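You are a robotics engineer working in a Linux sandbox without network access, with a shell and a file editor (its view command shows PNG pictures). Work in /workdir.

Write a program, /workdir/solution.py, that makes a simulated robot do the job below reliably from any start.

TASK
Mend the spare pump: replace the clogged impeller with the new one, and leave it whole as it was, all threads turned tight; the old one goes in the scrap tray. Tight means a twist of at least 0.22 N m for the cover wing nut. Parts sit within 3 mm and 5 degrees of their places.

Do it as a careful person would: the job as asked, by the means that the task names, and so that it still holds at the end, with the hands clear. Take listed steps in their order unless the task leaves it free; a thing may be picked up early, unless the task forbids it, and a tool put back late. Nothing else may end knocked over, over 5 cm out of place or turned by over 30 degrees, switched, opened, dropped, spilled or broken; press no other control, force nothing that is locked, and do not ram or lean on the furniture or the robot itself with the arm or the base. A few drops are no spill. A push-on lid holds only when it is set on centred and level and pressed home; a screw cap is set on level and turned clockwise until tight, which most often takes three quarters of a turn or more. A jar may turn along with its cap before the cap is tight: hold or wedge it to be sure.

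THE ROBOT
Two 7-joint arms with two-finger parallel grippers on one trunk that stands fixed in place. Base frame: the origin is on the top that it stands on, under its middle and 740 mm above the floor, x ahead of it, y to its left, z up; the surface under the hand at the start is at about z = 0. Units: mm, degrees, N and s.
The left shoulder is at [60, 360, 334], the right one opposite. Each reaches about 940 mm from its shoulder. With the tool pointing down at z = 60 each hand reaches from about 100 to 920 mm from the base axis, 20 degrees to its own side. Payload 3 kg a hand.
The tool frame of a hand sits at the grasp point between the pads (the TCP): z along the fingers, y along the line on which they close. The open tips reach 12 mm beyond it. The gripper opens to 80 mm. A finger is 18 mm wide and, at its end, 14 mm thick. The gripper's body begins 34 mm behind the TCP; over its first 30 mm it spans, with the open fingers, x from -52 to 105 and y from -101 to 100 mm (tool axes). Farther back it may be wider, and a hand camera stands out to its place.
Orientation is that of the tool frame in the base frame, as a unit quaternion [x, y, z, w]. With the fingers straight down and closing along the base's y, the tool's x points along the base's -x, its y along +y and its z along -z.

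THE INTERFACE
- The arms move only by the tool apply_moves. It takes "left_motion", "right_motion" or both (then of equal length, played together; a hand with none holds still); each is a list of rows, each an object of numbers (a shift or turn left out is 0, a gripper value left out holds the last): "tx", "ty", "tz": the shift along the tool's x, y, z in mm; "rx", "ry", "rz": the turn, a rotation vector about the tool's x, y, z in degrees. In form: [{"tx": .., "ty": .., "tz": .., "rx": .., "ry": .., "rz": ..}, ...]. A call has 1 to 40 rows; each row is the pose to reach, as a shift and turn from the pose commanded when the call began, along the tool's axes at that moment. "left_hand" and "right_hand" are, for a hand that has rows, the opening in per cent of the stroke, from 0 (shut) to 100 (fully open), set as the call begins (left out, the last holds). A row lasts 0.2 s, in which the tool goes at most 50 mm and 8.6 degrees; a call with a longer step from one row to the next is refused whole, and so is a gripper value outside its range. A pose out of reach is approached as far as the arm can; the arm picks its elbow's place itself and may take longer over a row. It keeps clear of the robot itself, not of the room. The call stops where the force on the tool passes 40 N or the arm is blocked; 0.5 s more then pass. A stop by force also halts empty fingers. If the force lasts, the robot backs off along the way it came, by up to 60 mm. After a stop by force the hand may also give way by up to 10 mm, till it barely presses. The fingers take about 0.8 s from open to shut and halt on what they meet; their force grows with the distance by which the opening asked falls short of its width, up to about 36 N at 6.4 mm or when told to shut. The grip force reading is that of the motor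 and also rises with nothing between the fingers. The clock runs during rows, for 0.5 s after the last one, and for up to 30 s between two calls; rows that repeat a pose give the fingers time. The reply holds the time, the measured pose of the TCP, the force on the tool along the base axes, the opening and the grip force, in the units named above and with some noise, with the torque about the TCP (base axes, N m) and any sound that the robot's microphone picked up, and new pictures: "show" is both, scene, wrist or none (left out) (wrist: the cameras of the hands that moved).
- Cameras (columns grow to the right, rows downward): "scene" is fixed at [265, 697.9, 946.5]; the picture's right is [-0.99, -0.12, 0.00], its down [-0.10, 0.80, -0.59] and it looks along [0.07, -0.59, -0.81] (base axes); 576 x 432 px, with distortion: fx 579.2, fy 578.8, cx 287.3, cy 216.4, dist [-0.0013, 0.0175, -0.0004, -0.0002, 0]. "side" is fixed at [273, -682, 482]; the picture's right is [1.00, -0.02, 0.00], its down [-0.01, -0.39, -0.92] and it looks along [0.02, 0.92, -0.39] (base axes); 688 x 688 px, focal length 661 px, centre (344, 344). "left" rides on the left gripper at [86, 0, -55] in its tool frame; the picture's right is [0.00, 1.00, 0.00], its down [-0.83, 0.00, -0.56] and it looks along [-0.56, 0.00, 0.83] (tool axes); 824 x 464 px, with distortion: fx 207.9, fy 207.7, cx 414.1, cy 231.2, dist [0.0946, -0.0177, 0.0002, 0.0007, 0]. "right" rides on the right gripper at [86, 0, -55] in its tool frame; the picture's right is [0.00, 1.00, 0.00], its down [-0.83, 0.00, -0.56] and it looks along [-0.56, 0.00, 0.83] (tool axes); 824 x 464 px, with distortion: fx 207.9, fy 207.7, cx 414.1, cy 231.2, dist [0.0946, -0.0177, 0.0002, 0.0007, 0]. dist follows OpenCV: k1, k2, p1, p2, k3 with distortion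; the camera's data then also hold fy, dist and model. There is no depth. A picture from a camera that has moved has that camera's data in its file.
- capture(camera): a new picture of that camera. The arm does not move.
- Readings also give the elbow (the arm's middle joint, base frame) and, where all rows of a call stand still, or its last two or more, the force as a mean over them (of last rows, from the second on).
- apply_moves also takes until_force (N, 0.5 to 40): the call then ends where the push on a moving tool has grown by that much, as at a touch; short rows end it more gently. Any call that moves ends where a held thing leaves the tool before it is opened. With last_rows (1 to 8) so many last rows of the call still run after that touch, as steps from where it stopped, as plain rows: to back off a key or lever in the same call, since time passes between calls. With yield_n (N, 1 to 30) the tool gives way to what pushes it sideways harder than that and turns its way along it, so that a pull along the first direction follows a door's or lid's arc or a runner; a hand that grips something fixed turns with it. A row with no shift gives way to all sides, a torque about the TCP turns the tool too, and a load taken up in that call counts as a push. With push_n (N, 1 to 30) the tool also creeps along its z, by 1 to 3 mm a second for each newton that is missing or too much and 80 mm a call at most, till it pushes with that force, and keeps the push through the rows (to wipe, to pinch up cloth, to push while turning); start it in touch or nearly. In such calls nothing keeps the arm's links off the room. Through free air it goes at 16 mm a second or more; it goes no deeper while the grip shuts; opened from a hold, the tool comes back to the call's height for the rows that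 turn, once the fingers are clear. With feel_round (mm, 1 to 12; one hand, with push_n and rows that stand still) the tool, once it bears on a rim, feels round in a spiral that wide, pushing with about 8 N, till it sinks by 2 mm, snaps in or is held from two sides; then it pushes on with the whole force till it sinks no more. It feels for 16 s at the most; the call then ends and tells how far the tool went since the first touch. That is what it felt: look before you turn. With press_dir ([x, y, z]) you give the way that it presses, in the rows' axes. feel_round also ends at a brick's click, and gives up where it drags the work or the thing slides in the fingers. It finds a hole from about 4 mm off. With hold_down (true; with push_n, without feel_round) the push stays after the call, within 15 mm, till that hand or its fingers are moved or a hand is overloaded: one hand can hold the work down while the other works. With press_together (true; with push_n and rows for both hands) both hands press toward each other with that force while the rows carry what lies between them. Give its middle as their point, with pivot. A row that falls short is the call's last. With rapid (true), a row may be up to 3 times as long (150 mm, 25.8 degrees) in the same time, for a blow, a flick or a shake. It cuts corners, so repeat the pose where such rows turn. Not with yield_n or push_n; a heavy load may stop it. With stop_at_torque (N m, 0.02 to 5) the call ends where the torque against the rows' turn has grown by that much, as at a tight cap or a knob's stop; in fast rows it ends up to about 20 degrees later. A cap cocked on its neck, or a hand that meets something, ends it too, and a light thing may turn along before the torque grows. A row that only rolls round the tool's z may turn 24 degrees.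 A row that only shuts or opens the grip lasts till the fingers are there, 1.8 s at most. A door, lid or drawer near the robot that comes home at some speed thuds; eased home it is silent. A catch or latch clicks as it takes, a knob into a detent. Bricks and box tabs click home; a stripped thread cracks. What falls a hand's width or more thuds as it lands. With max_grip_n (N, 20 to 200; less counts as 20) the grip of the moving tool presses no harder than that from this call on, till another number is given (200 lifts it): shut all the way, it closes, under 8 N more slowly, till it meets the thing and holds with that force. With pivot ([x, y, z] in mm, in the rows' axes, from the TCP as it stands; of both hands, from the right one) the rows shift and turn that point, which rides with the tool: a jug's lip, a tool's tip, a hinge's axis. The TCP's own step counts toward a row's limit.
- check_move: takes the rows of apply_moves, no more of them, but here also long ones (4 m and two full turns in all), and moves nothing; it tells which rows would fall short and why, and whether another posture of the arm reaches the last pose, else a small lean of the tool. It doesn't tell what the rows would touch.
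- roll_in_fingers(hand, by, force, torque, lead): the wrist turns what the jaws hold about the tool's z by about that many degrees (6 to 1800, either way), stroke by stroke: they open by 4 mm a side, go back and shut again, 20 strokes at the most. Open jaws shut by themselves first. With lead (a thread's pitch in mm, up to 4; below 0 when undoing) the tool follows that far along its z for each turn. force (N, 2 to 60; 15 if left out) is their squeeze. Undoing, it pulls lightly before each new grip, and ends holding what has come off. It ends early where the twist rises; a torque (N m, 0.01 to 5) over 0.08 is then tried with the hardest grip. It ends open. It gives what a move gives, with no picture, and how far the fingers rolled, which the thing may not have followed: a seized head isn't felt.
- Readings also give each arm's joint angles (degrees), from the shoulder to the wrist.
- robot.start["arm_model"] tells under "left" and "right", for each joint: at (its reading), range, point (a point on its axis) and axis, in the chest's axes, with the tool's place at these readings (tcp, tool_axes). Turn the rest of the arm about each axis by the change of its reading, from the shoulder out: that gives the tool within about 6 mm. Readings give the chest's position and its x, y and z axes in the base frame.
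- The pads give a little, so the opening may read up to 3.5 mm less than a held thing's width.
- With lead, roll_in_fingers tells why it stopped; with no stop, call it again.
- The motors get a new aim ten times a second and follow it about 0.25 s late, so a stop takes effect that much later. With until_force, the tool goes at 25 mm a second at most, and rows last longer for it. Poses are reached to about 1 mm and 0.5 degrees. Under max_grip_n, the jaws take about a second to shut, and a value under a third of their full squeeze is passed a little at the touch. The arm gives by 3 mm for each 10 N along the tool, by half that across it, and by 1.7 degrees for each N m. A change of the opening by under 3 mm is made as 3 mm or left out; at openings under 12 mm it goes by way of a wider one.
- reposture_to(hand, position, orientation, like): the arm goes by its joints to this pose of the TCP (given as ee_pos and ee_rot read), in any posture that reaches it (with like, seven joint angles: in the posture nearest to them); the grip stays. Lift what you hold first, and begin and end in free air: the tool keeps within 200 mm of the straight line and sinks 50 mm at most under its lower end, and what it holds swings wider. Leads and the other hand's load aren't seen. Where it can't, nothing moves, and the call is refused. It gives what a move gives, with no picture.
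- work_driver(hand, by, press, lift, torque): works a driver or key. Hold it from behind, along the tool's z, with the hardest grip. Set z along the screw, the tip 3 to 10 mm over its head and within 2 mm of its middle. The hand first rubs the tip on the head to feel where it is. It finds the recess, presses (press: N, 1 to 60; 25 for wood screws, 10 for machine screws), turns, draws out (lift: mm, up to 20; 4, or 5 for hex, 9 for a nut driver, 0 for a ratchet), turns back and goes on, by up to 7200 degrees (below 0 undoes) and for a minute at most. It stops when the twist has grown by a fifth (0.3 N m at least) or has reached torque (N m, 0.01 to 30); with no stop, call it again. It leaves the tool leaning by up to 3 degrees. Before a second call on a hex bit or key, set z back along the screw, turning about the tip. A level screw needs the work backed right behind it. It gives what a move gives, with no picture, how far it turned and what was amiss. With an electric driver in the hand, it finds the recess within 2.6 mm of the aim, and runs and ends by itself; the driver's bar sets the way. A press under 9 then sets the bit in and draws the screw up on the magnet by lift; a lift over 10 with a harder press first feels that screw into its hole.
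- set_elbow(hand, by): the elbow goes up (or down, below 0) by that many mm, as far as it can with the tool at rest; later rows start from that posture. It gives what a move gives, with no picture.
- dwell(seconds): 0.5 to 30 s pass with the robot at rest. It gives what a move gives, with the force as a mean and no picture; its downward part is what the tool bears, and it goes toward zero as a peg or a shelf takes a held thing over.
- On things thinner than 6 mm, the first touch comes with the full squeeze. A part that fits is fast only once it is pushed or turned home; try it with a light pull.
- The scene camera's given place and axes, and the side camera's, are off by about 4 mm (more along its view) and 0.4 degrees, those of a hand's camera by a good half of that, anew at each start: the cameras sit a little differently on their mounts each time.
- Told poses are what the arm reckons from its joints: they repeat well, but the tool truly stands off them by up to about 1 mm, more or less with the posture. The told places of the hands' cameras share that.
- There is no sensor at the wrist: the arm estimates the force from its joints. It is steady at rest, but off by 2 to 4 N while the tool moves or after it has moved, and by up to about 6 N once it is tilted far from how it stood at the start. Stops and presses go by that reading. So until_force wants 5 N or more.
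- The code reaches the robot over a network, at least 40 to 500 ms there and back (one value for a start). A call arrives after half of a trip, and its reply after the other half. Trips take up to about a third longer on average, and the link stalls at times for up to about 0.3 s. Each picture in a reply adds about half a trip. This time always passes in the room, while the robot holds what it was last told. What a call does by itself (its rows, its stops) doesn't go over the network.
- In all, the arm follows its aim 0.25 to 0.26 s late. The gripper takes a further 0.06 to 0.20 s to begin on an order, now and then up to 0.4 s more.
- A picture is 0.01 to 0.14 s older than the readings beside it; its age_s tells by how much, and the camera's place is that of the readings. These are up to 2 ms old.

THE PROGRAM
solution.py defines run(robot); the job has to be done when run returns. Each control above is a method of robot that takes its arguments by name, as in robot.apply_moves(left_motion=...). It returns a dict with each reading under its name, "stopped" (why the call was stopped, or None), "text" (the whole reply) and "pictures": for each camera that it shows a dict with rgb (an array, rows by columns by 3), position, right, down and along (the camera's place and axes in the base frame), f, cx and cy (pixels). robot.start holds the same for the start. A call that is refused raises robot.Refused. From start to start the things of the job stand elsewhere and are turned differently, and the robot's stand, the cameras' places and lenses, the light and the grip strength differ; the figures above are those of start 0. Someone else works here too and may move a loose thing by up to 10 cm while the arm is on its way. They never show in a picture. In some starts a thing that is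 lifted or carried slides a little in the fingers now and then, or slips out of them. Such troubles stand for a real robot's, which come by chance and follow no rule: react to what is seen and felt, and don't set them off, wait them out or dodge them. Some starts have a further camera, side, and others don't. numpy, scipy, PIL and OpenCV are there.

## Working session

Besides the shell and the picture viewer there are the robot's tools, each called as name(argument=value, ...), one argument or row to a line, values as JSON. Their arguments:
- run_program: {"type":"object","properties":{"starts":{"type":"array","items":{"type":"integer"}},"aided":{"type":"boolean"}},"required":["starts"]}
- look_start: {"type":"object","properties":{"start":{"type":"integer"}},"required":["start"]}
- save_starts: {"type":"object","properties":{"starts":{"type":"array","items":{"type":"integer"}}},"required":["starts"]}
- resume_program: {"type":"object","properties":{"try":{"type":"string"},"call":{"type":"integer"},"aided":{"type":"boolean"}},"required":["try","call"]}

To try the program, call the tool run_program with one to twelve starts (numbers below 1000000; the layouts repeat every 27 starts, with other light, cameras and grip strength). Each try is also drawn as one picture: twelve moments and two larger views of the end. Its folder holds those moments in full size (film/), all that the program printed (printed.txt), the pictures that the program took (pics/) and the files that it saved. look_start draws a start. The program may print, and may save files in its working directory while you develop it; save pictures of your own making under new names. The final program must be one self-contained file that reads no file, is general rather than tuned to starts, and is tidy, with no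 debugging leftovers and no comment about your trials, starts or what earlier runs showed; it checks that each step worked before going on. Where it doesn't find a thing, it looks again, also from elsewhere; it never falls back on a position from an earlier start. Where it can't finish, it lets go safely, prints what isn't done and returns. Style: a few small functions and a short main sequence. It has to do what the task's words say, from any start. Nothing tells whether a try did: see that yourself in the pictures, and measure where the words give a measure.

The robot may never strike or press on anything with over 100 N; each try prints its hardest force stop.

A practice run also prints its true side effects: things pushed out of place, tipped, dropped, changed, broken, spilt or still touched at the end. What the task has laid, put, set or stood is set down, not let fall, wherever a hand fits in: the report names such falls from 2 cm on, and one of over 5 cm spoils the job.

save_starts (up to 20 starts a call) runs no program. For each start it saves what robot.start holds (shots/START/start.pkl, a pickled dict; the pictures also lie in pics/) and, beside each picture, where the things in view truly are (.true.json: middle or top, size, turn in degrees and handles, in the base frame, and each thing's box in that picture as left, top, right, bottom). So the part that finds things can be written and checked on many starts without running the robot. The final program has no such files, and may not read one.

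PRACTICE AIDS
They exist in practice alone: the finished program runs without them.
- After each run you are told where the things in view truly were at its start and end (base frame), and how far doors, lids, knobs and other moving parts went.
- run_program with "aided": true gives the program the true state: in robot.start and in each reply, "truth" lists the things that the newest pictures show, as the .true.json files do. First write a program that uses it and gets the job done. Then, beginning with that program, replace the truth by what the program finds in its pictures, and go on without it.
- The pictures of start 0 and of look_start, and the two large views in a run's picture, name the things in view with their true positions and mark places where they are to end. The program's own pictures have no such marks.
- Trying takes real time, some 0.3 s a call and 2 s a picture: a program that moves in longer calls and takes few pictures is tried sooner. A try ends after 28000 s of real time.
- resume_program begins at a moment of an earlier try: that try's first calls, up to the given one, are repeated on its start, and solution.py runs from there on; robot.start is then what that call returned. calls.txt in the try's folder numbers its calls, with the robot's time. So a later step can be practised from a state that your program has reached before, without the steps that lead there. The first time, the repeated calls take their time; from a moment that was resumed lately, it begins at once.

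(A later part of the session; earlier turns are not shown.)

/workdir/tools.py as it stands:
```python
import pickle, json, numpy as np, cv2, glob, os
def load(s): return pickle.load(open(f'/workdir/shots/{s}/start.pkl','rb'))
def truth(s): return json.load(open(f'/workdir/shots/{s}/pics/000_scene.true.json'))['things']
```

View /workdir/v/scene0.png

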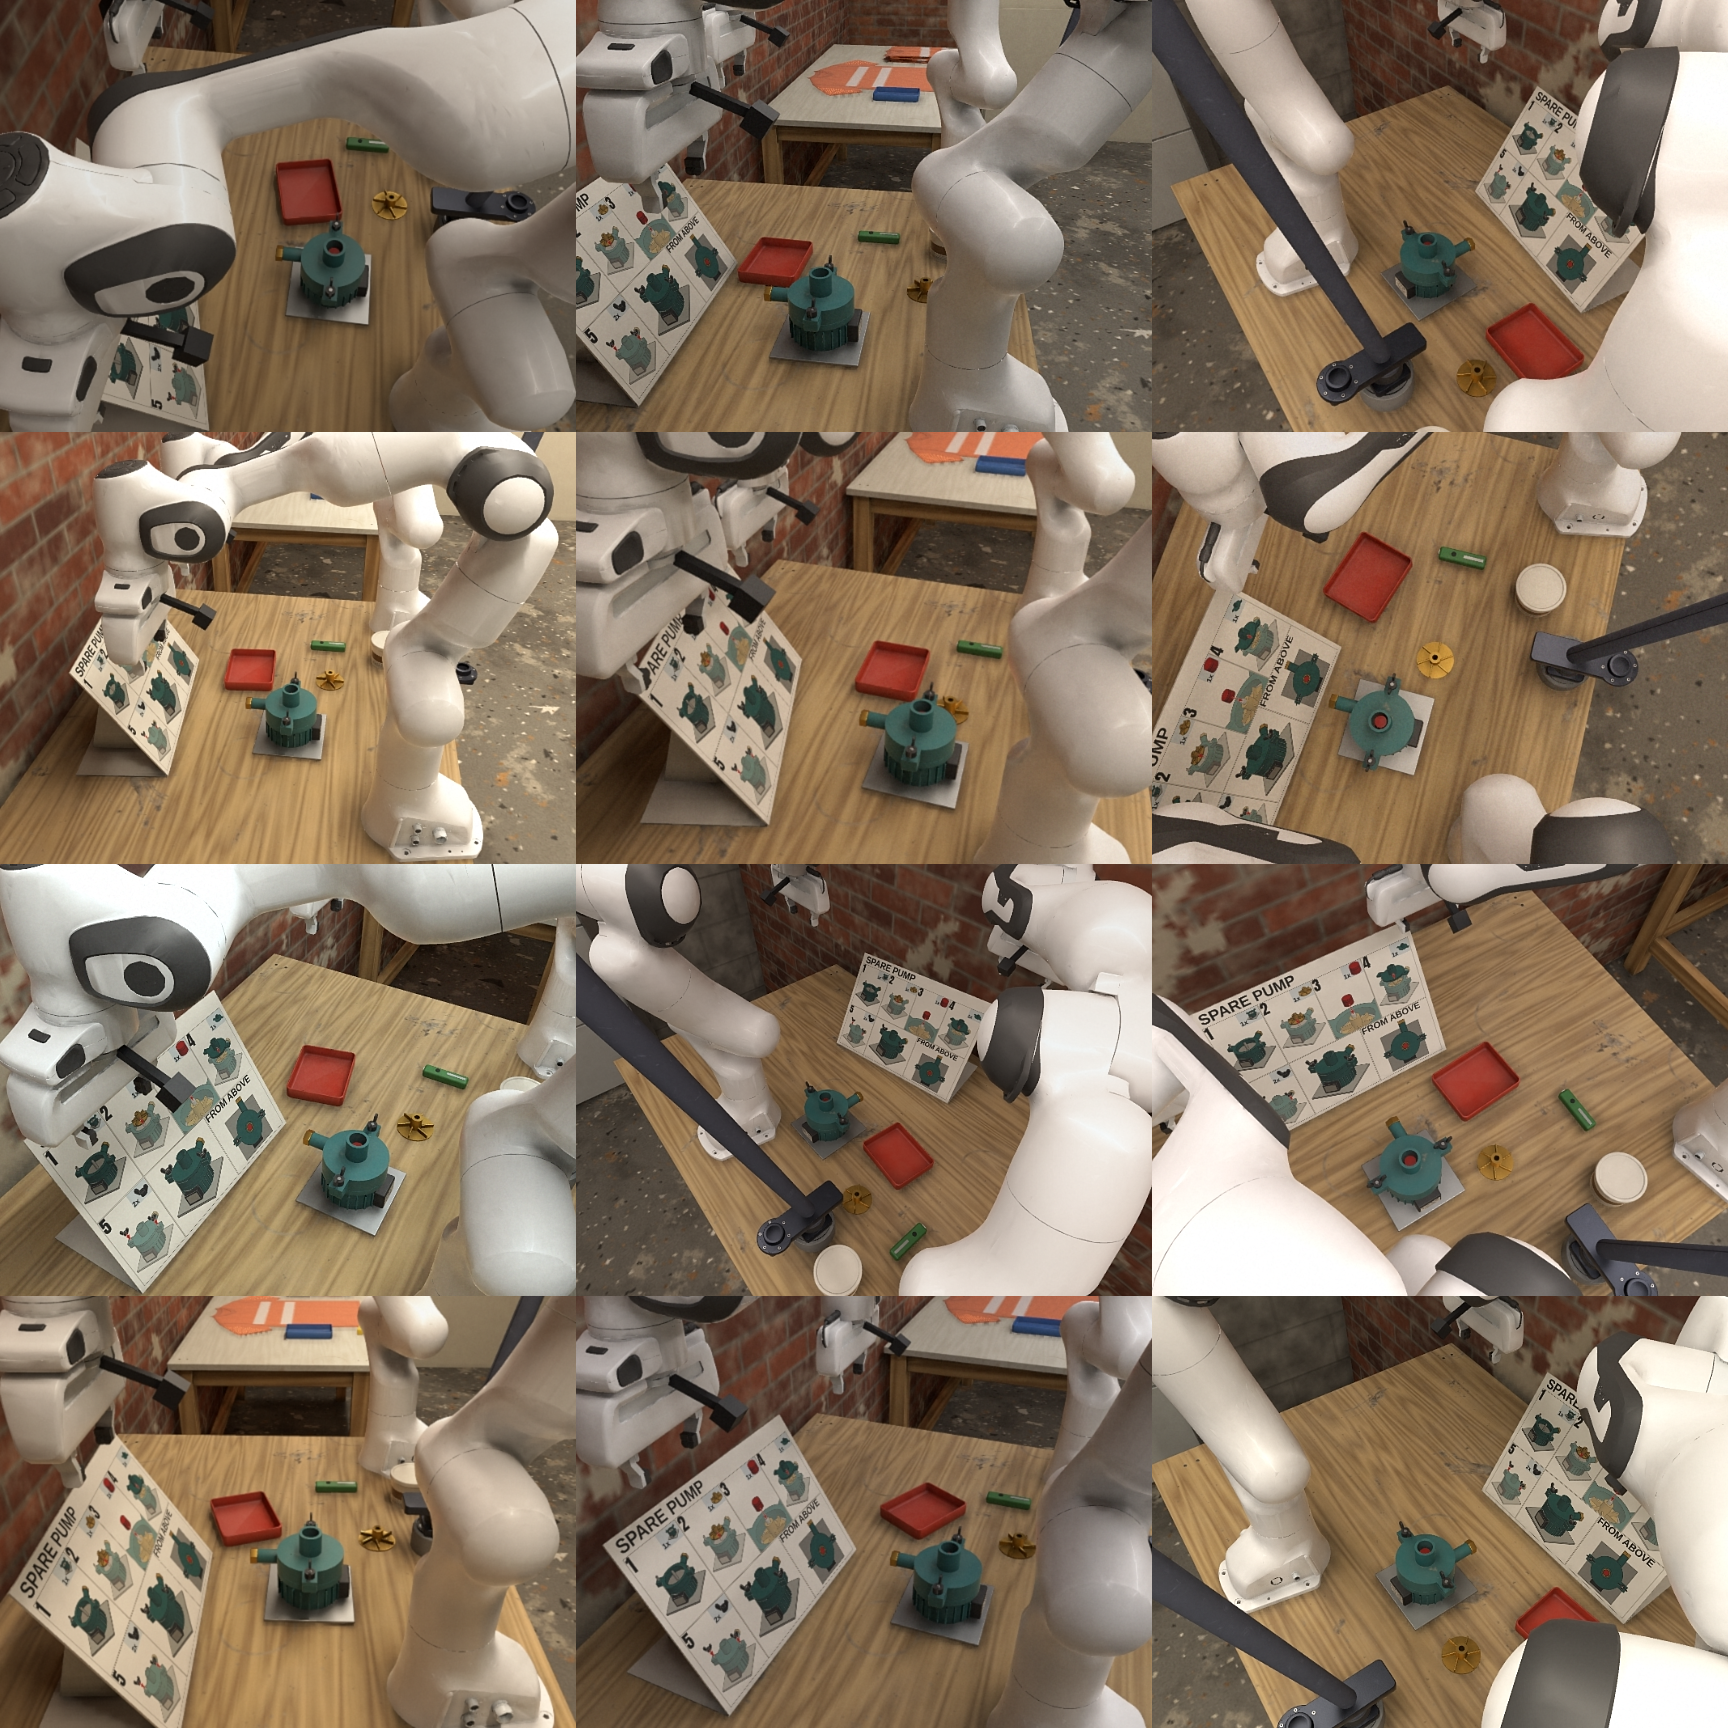

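View /workdir/v/side12.png

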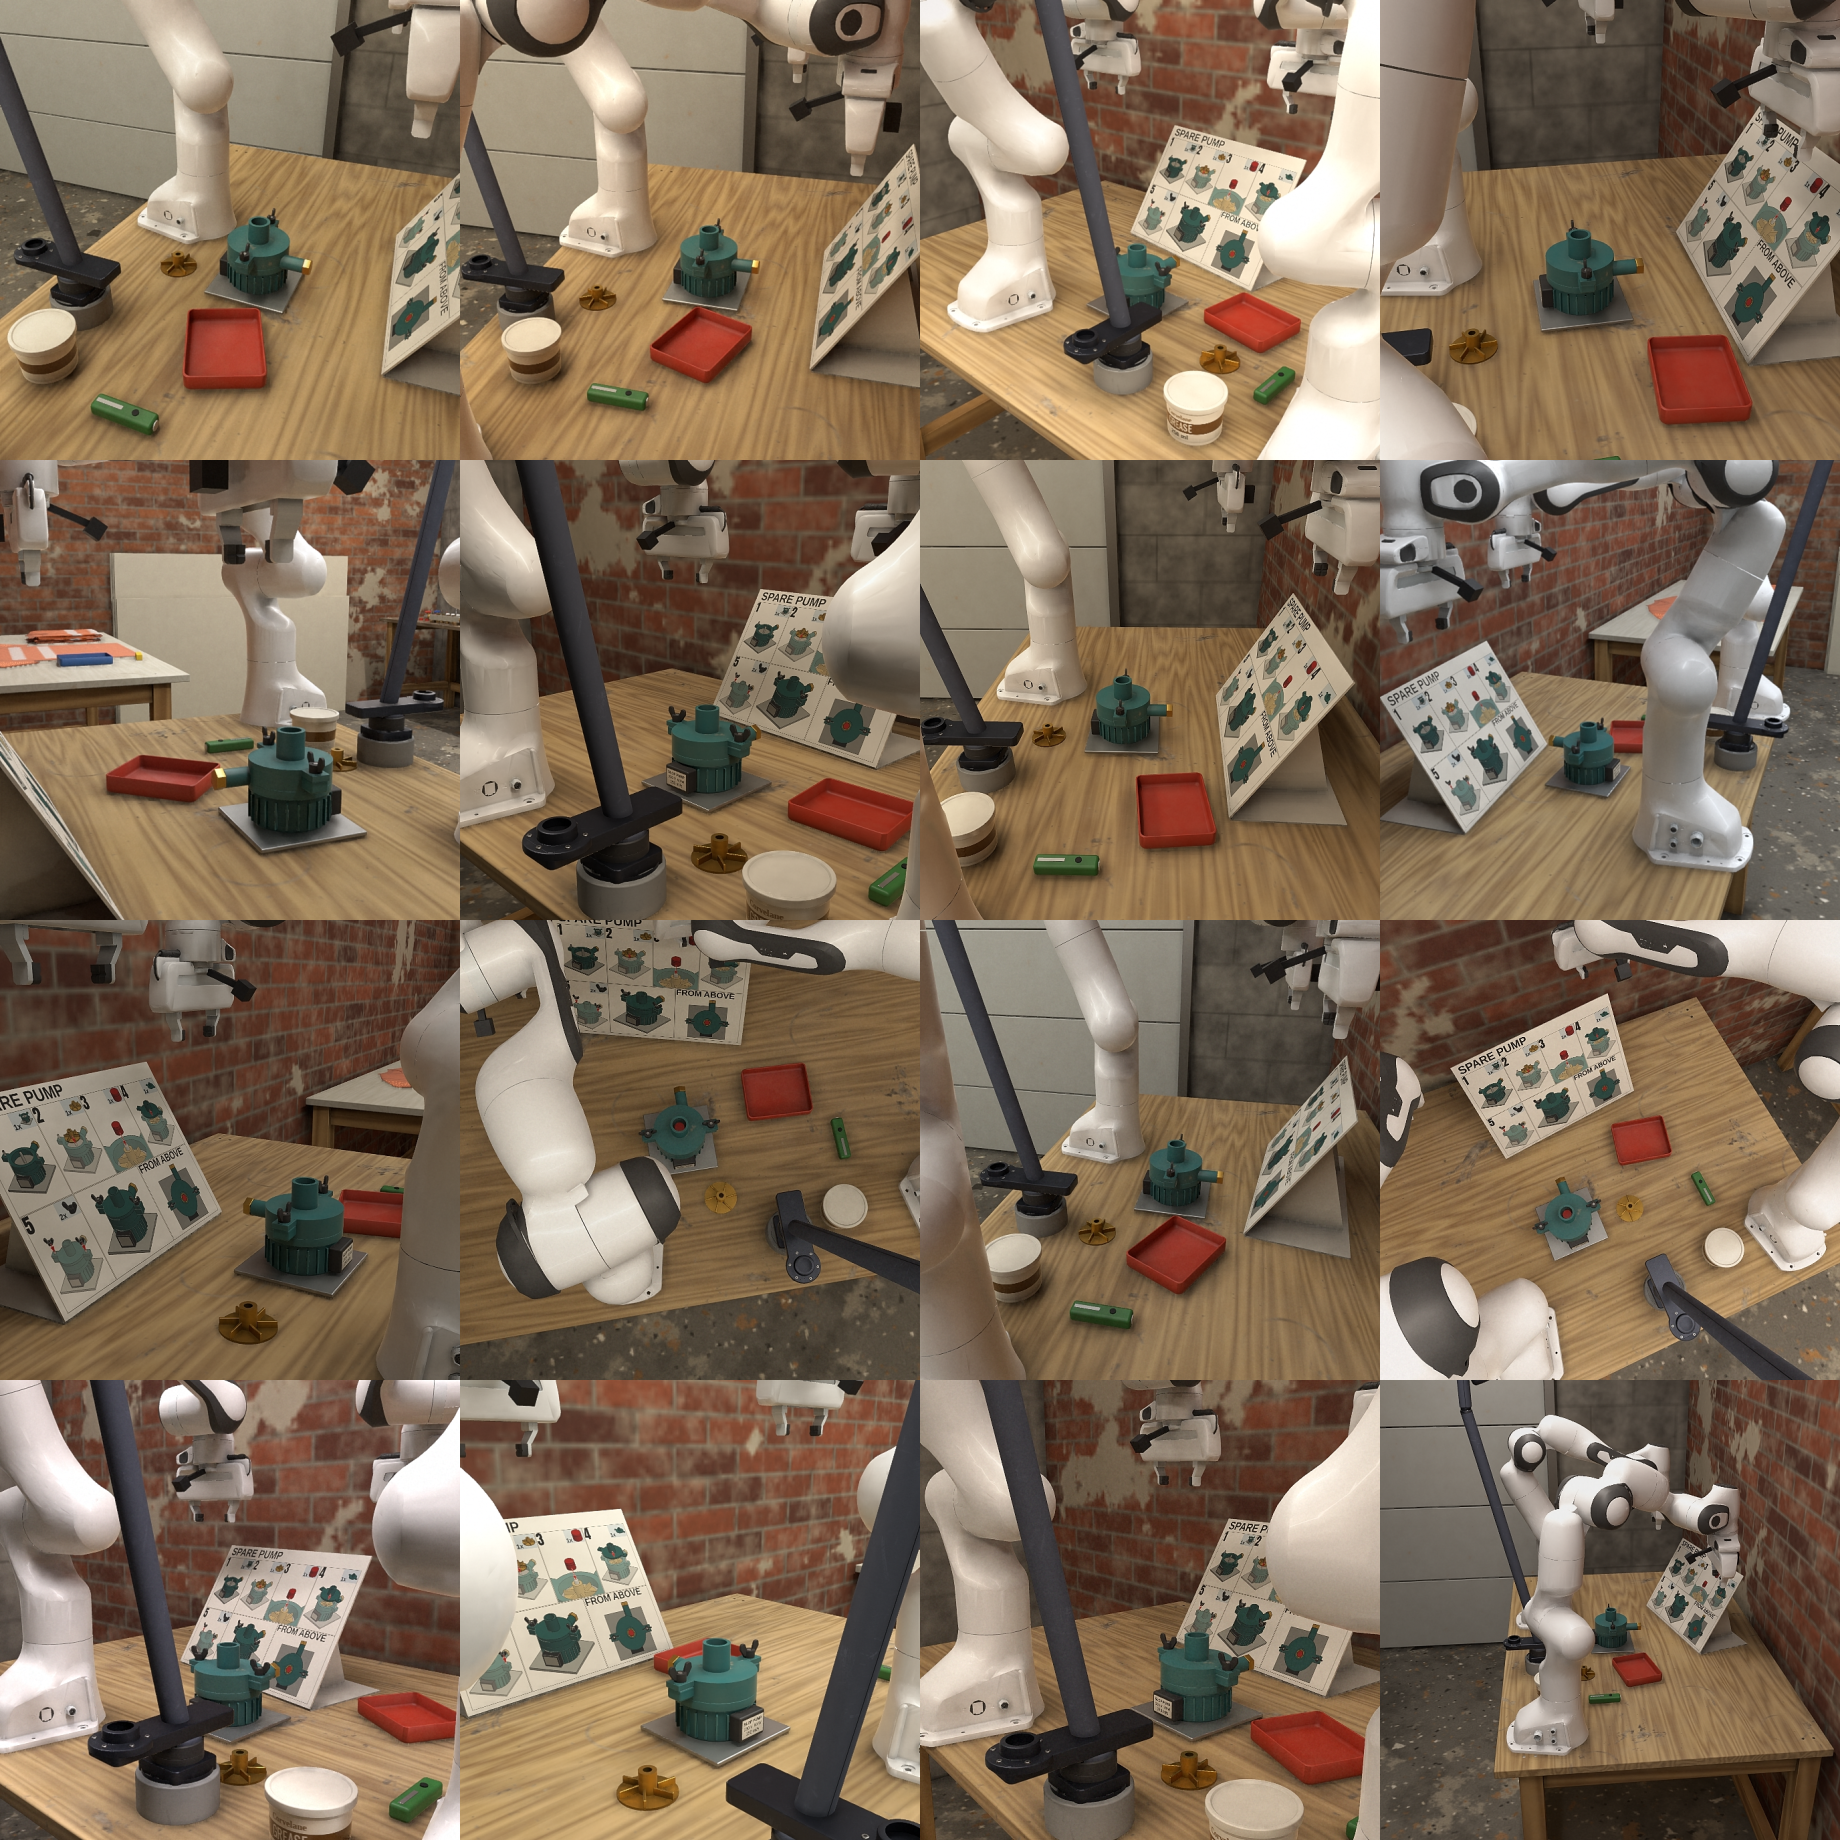

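```bash
cd /workdir; mkdir -p dev; cat > dev/lib0.py <<'E'
import numpy as np, cv2, pickle, time
from scipy.spatial.transform import Rotation as Rot

def down(yaw=0.0, lean=0.0):
    """tool pointing down; yaw 0: camera on the robot's side, looking ahead"""
    return (Rot.from_euler('z', yaw, degrees=True) * Rot.from_euler('y', 180 - lean, degrees=True))

class Arm:
    def __init__(s, robot, side):
        s.r, s.side = robot, side
        s.st = robot.start
    @property
    def pos(s): return np.array(s.st[s.side + '_ee_pos'], float)
    @property
    def rot(s): return Rot.from_quat(s.st[s.side + '_ee_rot'])
    @property
    def gap(s): return s.st[s.side + '_finger_gap']
    def log(s, tag=''):
        g = lambda k: s.st[s.side + '_' + k]
        e = (s.rot * down().inv()).as_euler('zyx', degrees=True).round(1)
        print(f"{tag:14s} t={s.st['time_s']:.1f} p={g('ee_pos')} e={e} F={g('force')} M={g('moment')} gap={g('finger_gap')} gf={g('gripper_force')} q={g('joint angles')} stop={s.st['stopped']}")
        extra = [l for l in s.st['text'].split('\n') if not l.startswith(('left_', 'right_', 'chest', 'time_s'))]
        if extra: print('      ', extra)
    def rows(s, rows, hand=None, tag='', **kw):
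        a = {s.side + '_motion': rows}
        if hand is not None: a[s.side + '_hand'] = float(np.clip(hand / 0.8, 0, 100))
        s.st = s.r.apply_moves(**a, **kw)
        s.log(tag)
        return s.st
    def to(s, pos, rot=None, step=40, turn=8, hand=None, hold=0, tag='to', **kw):
        p0, r0 = s.pos, s.rot
        rot = r0 if rot is None else rot
        d = r0.inv().apply(np.asarray(pos, float) - p0)
        rv = (r0.inv() * rot).as_rotvec(degrees=True)
        n = int(max(1, np.ceil(np.linalg.norm(d) / step), np.ceil(np.linalg.norm(rv) / turn)))
        n = min(n, 40 - hold)
        rows = [dict(zip(('tx', 'ty', 'tz', 'rx', 'ry', 'rz'), map(float, np.r_[d, rv] * min(1, k / n)))) for k in range(1, n + 1 + hold)]
        return s.rows(rows, hand, tag, **kw)
    def grip(s, gap, n=4, **kw):
        return s.rows([{}] * n, gap, 'grip', **kw)
    def look(s, name=None, cam=None):
        r = s.r.capture(camera=cam or s.side)
        p = r['pictures'][cam or s.side]
        if name:
            pickle.dump(dict(p, ee_pos=r.get(s.side + '_ee_pos', s.st[s.side+'_ee_pos']), ee_rot=r.get(s.side + '_ee_rot', s.st[s.side+'_ee_rot']), truth=r.get('truth')), open(name + '.pkl', 'wb'))
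        return p
def find(robot, name):
    return [t for t in robot.start['truth'] if t['name'] == name]
E
cat > dev/e1.py <<'E'
def run(robot):
    print(robot.start['truth'])
    a = Arm(robot, 'right')
    a.to([420, 100, 380], down(17))
    a.to([440, 228, 270], down(17, 22))
    a.look('leaf0')
    a.to([500, 140, 230], down(17, 22)); a.look('leaf1')
    a.to([445, 330, 230], down(17, 22)); a.look('leaf2')
    a.to([420, 230, 170], down(17, 22)); a.look('leaf3')
    a.to([350, 150, 260], down(0))
    a.to([245, 150, 200], down(0)); a.look('p0')
    a.to([245, 150, 200], down(90)); a.look('p1')
    a.to([245, 82, 150], down(90)); a.look('p2')
    a.to([245, 82, 150], down(0)); a.look('p3')
    a.to([330, 150, 160], down(0)); a.look('p4')
    a.to([200, -53, 160], down(90))
    a.to([138, -53, 60], down(135)); a.look('i0')
    print(robot.capture(camera='scene').keys())
E
cat dev/lib0.py dev/e1.py > solution.py
```

```text
(no output)
```

run_program(
  starts=[0],
  aided=true,
)

```text
start 0: the program ran to its end; ended at 29 s after 24 calls; force stops 0; side effects: none; picture: runs/003_start0/film.png
truly, at the start (base frame, mm): new impeller middle [138.0, -53.0, 15.0], turned -27.0 degrees; pump cover middle [245.0, 150.0, 106.0], turned -90.0 degrees; shaft cap middle [245.0, 150.0, 105.0], turned -90.0 degrees; cover wing nut middle [245.0, 218.0, 105.0], turned -90.0 degrees; cover wing nut middle [245.0, 82.0, 105.0], turned -90.0 degrees; scrap top [307.0, -58.0, 4.0], turned -76.0 degrees; pump leaflet middle [567.0, 267.0, 133.0], turned -73.0 degrees
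truly, at the end (base frame, mm): new impeller middle [138.0, -53.0, 15.0], turned -27.0 degrees; pump cover middle [245.0, 150.0, 106.0], turned -90.0 degrees; shaft cap middle [245.0, 150.0, 105.0], turned -90.0 degrees; cover wing nut middle [245.0, 218.0, 105.0], turned -90.0 degrees; cover wing nut middle [245.0, 82.0, 105.0], turned -90.0 degrees; scrap top [307.0, -58.0, 4.0], turned -76.0 degrees; grease tub middle [30.0, -170.0, 35.0], turned -86.0 degrees; penlight middle [190.0, -210.0, 11.0], turned 1.0 degrees; scrap tray middle [307.0, -58.0, 14.0], turned -76.0 degrees; spare pump body middle [258.0, 150.0, 53.0], turned -90.0 degrees; pump leaflet middle [567.0, 267.0, 133.0], turned -73.0 degrees
0 gf=0.1 q=[56.5, 42.9, 9.7, 75.0, -29.7, 50.1, 62.4] stop=None
       ["right joints allow a turn about the tool's z of: [60.0, -280.0]"]
to             t=9.9 p=[420.1, 229.5, 170.5] e=[ 18.  -21.2   7. ] F=[-0.8, 1.4, 0.4] M=[-0.15, -0.23, -0.19] gap=80.0 gf=0.0 q=[53.7, 30.0, 6.6, 105.8, -35.2, 32.1, 70.4] stop=None
       ["right joints allow a turn about the tool's z of: [100.0, -290.0]"]
to             t=11.7 p=[350.6, 150.9, 260.1] e=[-0.1  0.1 -0.1] F=[-1.2, -0.2, -0.8] M=[-0.07, -0.11, -0.02] gap=80.0 gf=0.0 q=[44.4, 11.6, 16.7, 115.1, -4.1, 54.0, 63.2] stop=None
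       ["right joints allow a turn about the tool's z of: [60.0, -300.0]"]
to             t=13.1 p=[244.9, 149.1, 200.5] e=[ 0.   0.1 -0.3] F=[0.0, 1.0, -0.4] M=[-0.21, -0.16, 0.04] gap=80.0 gf=0.1 q=[49.7, 9.9, 20.5, 127.7, -5.1, 43.4, 73.7] stop=None
       ["right joints allow a turn about the tool's z of: [40.0, -320.0]"]
to             t=16.4 p=[244.3, 149.9, 199.5] e=[90.2 -0.1  0.1] F=[-1.5, -0.9, 0.2] M=[0.1, -0.19, -0.1] gap=80.0 gf=0.1 q=[40.8, 10.7, 29.6, 127.8, -7.9, 43.0, -14.5] stop=None
       ["right joints allow a turn about the tool's z of: [130.0, -230.0]"]
to             t=17.9 p=[245.0, 81.7, 149.5] e=[90.  -0.1  0.2] F=[-1.9, -0.2, 0.9] M=[-0.09, -0.18, -0.06] gap=80.0 gf=0.0 q=[38.0, 7.4, 28.7, 141.7, -6.8, 31.8, -17.9] stop=None
       ["right joints allow a turn about the tool's z of: [140.0, -230.0]"]
to             t=21.2 p=[245.2, 83.1, 150.3] e=[-0.1  0.2 -0.5] F=[-1.3, -0.3, 0.0] M=[0.01, -0.14, -0.02] gap=80.0 gf=0.0 q=[45.5, 7.2, 21.3, 140.9, -4.7, 32.9, 70.8] stop=None
       ["right joints allow a turn about the tool's z of: [50.0, -320.0]"]
to             t=22.9 p=[330.3, 149.5, 160.8] e=[0.1 0.2 0.2] F=[-1.8, 1.0, -1.8] M=[-0.11, -0.32, -0.12] gap=80.0 gf=0.1 q=[44.1, 19.3, 18.1, 121.4, -8.7, 40.5, 67.8] stop=None
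       ["right joints allow a turn about the tool's z of: [60.0, -310.0]"]
to             t=26.2 p=[199.2, -52.7, 158.8] e=[90.1 -0.5  0.2] F=[0.2, 1.6, 0.2] M=[-0.25, 0.01, 0.08] gap=80.0 gf=0.0 q=[46.7, -17.6, 22.4, 167.2, 12.6, 29.4, -33.0] stop=None
       ["right joints allow a turn about the tool's z of: [190.0, -230.0]"]
to             t=28.0 p=[137.9, -52.8, 60.9] e=[135.1  -0.   -0.3] F=[-0.7, -0.2, -0.7] M=[-0.14, -0.14, -0.09] gap=80.0 gf=0.0 q=[52.2, 5.3, 19.0, 168.9, -16.0, 6.6, -48.1] stop=None
       ["right joints allow a turn about the tool's z of: [210.0, -200.0]"]
dict_keys(['stopped', 'text', 'taken', 'truth', 'pictures'])
```

```bash
cd /workdir; ls -R runs/003_start0; cat runs/003_start0/printed.txt | cut -c1-400; cat runs/003_start0/calls.txt | cut -c1-200; ls
```

```text
runs/003_start0:
calls.txt
film
film.png
i0.pkl
leaf0.pkl
leaf1.pkl
leaf2.pkl
leaf3.pkl
p0.pkl
p1.pkl
p2.pkl
p3.pkl
p4.pkl
pics
printed.txt
solution.py

runs/003_start0/film:
00_0s.png
01_6s.png
02_6s.png
03_12s.png
04_18s.png
05_18s.png
06_23s.png
07_23s.png
08_28s.png
09_28s.png
10_28s.png
11_29s.png

runs/003_start0/pics:
000_left.json
000_left.png
000_right.json
000_right.png
000_scene.json
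000_scene.png
000_side.json
000_side.png
003_right.json
003_right.png
006_right.json
006_right.png
008_right.json
008_right.png
010_right.json
010_right.png
014_right.json
014_right.png
016_right.json
016_right.png
019_right.json
019_right.png
021_right.json
021_right.png
023_right.json
023_right.png
027_right.json
027_right.png
029_scene.json
029_scene.png
[{'name': 'new impeller', 'centre': [138.0, -53.0, 15.0], 'size': [72.0, 69.0, 30.0], 'yaw': -27.0, 'tilt': 0, 'foot_top_z': [0.0, 30.0]}, {'name': 'pump cover', 'centre': [245.0, 150.0, 106.0], 'size': [164.0, 112.0, 51.0], 'yaw': -90.0, 'tilt': 0, 'foot_top_z': [80.0, 131.0]}, {'name': 'shaft cap', 'centre': [245.0, 150.0, 105.0], 'size': [21.0, 21.0, 16.0], 'yaw': -90.0, 'tilt': 0, 'foot_top_z'
to             t=1.6 p=[419.5, 100.5, 380.0] e=[16.7 -0.4 -0.1] F=[-1.3, 0.1, -0.8] M=[-0.08, -0.2, -0.08] gap=80.0 gf=0.1 q=[38.7, 4.6, 13.8, 105.8, -1.5, 69.7, 36.4] stop=None
       ["right joints allow a turn about the tool's z of: [80.0, -240.0]"]
to             t=4.0 p=[440.0, 226.6, 269.7] e=[ 18.3 -20.4   6.6] F=[-1.5, -0.1, 1.2] M=[0.08, -0.23, -0.05] gap=80.0 gf=0.0 q=[48.9, 22.9, 11.5, 101.8, -27.8, 42.7, 60.3] stop=None
       ["right joints allow a turn about the tool's z of: [60.0, -280.0]"]
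to             t=6.3 p=[499.5, 141.9, 230.1] e=[ 18.6 -20.9   6.9] F=[-0.3, -0.4, 0.6] M=[0.02, -0.06, -0.13] gap=80.0 gf=0.1 q=[41.5, 20.1, 8.7, 112.9, -28.4, 31.2, 54.3] stop=None
       ["right joints allow a turn about the tool's z of: [120.0, -280.0]"]
to             t=8.4 p=[445.1, 330.4, 230.1] e=[ 18.4 -21.3   6.8] F=[-1.0, -0.1, 0.5] M=[0.0, -0.25, -0.21] gap=80.0 gf=0.1 q=[56.5, 42.9, 9.7, 75.0, -29.7, 50.1, 62.4] stop=None
       ["right joints allow a turn about the tool's z of: [60.0, -280.0]"]
to             t=9.9 p=[420.1, 229.5, 170.5] e=[ 18.  -21.2   7. ] F=[-0.8, 1.4, 0.4] M=[-0.15, -0.23, -0.19] gap=80.0 gf=0.0 q=[53.7, 30.0, 6.6, 105.8, -35.2, 32.1, 70.4] stop=None
       ["right joints allow a turn about the tool's z of: [100.0, -290.0]"]
to             t=11.7 p=[350.6, 150.9, 260.1] e=[-0.1  0.1 -0.1] F=[-1.2, -0.2, -0.8] M=[-0.07, -0.11, -0.02] gap=80.0 gf=0.0 q=[44.4, 11.6, 16.7, 115.1, -4.1, 54.0, 63.2] stop=None
       ["right joints allow a turn about the tool's z of: [60.0, -300.0]"]
to             t=13.1 p=[244.9, 149.1, 200.5] e=[ 0.   0.1 -0.3] F=[0.0, 1.0, -0.4] M=[-0.21, -0.16, 0.04] gap=80.0 gf=0.1 q=[49.7, 9.9, 20.5, 127.7, -5.1, 43.4, 73.7] stop=None
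       ["right joints allow a turn about the tool's z of: [40.0, -320.0]"]
to             t=16.4 p=[244.3, 149.9, 199.5] e=[90.2 -0.1  0.1] F=[-1.5, -0.9, 0.2] M=[0.1, -0.19, -0.1] gap=80.0 gf=0.1 q=[40.8, 10.7, 29.6, 127.8, -7.9, 43.0, -14.5] stop=None
       ["right joints allow a turn about the tool's z of: [130.0, -230.0]"]
to             t=17.9 p=[245.0, 81.7, 149.5] e=[90.  -0.1  0.2] F=[-1.9, -0.2, 0.9] M=[-0.09, -0.18, -0.06] gap=80.0 gf=0.0 q=[38.0, 7.4, 28.7, 141.7, -6.8, 31.8, -17.9] stop=None
       ["right joints allow a turn about the tool's z of: [140.0, -230.0]"]
to             t=21.2 p=[245.2, 83.1, 150.3] e=[-0.1  0.2 -0.5] F=[-1.3, -0.3, 0.0] M=[0.01, -0.14, -0.02] gap=80.0 gf=0.0 q=[45.5, 7.2, 21.3, 140.9, -4.7, 32.9, 70.8] stop=None
       ["right joints allow a turn about the tool's z of: [50.0, -320.0]"]
to             t=22.9 p=[330.3, 149.5, 160.8] e=[0.1 0.2 0.2] F=[-1.8, 1.0, -1.8] M=[-0.11, -0.32, -0.12] gap=80.0 gf=0.1 q=[44.1, 19.3, 18.1, 121.4, -8.7, 40.5, 67.8] stop=None
       ["right joints allow a turn about the tool's z of: [60.0, -310.0]"]
to             t=26.2 p=[199.2, -52.7, 158.8] e=[90.1 -0.5  0.2] F=[0.2, 1.6, 0.2] M=[-0.25, 0.01, 0.08] gap=80.0 gf=0.0 q=[46.7, -17.6, 22.4, 167.2, 12.6, 29.4, -33.0] stop=None
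       ["right joints allow a turn about the tool's z of: [190.0, -230.0]"]
to             t=28.0 p=[137.9, -52.8, 60.9] e=[135.1  -0.   -0.3] F=[-0.7, -0.2, -0.7] M=[-0.14, -0.14, -0.09] gap=80.0 gf=0.0 q=[52.2, 5.3, 19.0, 168.9, -16.0, 6.6, -48.1] stop=None
       ["right joints allow a turn about the tool's z of: [210.0, -200.0]"]
dict_keys(['stopped', 'text', 'taken', 'truth', 'pictures'])
1 1.6 s apply_moves
2 4.0 s apply_moves
3 4.2 s capture
4 6.3 s apply_moves
5 6.5 s capture
6 8.4 s apply_moves
7 8.6 s capture
8 9.9 s apply_moves
9 10.1 s capture
10 11.7 s apply_moves
11 13.1 s apply_moves
12 13.3 s capture
13 16.4 s apply_moves
14 16.6 s capture
15 17.9 s apply_moves
16 18.1 s capture
17 21.2 s apply_moves
18 21.4 s capture
19 22.9 s apply_moves
20 23.0 s capture
21 26.2 s apply_moves
22 28.0 s apply_moves
23 28.2 s capture
24 28.4 s capture
dev
pics
runs
shots
solution.py
start0
tools.py
v
```

View /workdir/runs/003_start0/film.png

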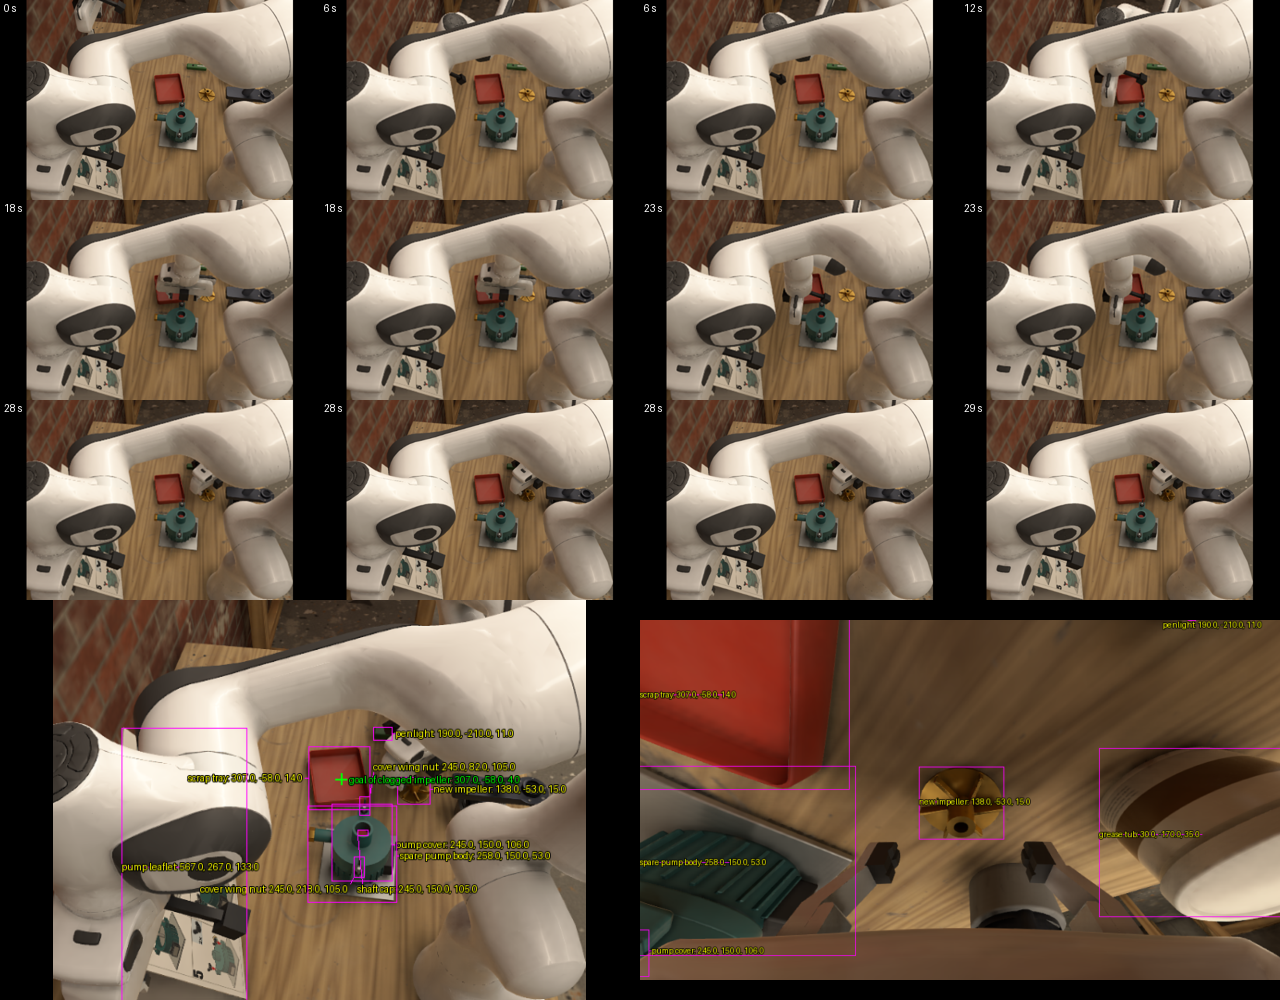

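```bash
cd /workdir; cat >> tools.py <<'E'
def pk(p): return pickle.load(open(p,'rb'))
def bgr(p): return cv2.cvtColor(p['rgb'],cv2.COLOR_RGB2BGR)
def crop(p,box=None,k=3,flip=True,gain=1.0):
    im=bgr(p) if isinstance(p,dict) else p
    if box: im=im[box[1]:box[3],box[0]:box[2]]
    im=cv2.resize(im,None,fx=k,fy=k,interpolation=cv2.INTER_CUBIC)
    if gain!=1: im=np.clip(255*(im/255.)**(1/gain),0,255).astype(np.uint8)
    return im[::-1,::-1].copy() if flip else im
def sheet(ims,n,name):
    h=max(i.shape[0] for i in ims); w=max(i.shape[1] for i in ims)
    ims=[cv2.copyMakeBorder(i,0,h-i.shape[0],0,w-i.shape[1],0) for i in ims]
    while len(ims)%n: ims.append(np.zeros_like(ims[0]))
    cv2.imwrite(name,np.vstack([np.hstack(ims[i:i+n]) for i in range(0,len(ims),n)]))
E
python3 -c "
from tools import *
d='runs/003_start0/'
sheet([crop(pk(d+f'leaf{i}.pkl'),(130,0,700,400),1.7) for i in range(4)],2,'v/a.png')
sheet([crop(pk(d+f'{i}.pkl'),(260,60,570,400),2,gain=1.4) for i in ['p0','p1','p2','p3','p4','i0']],3,'v/b.png')
"
```

```text
(no output)
```

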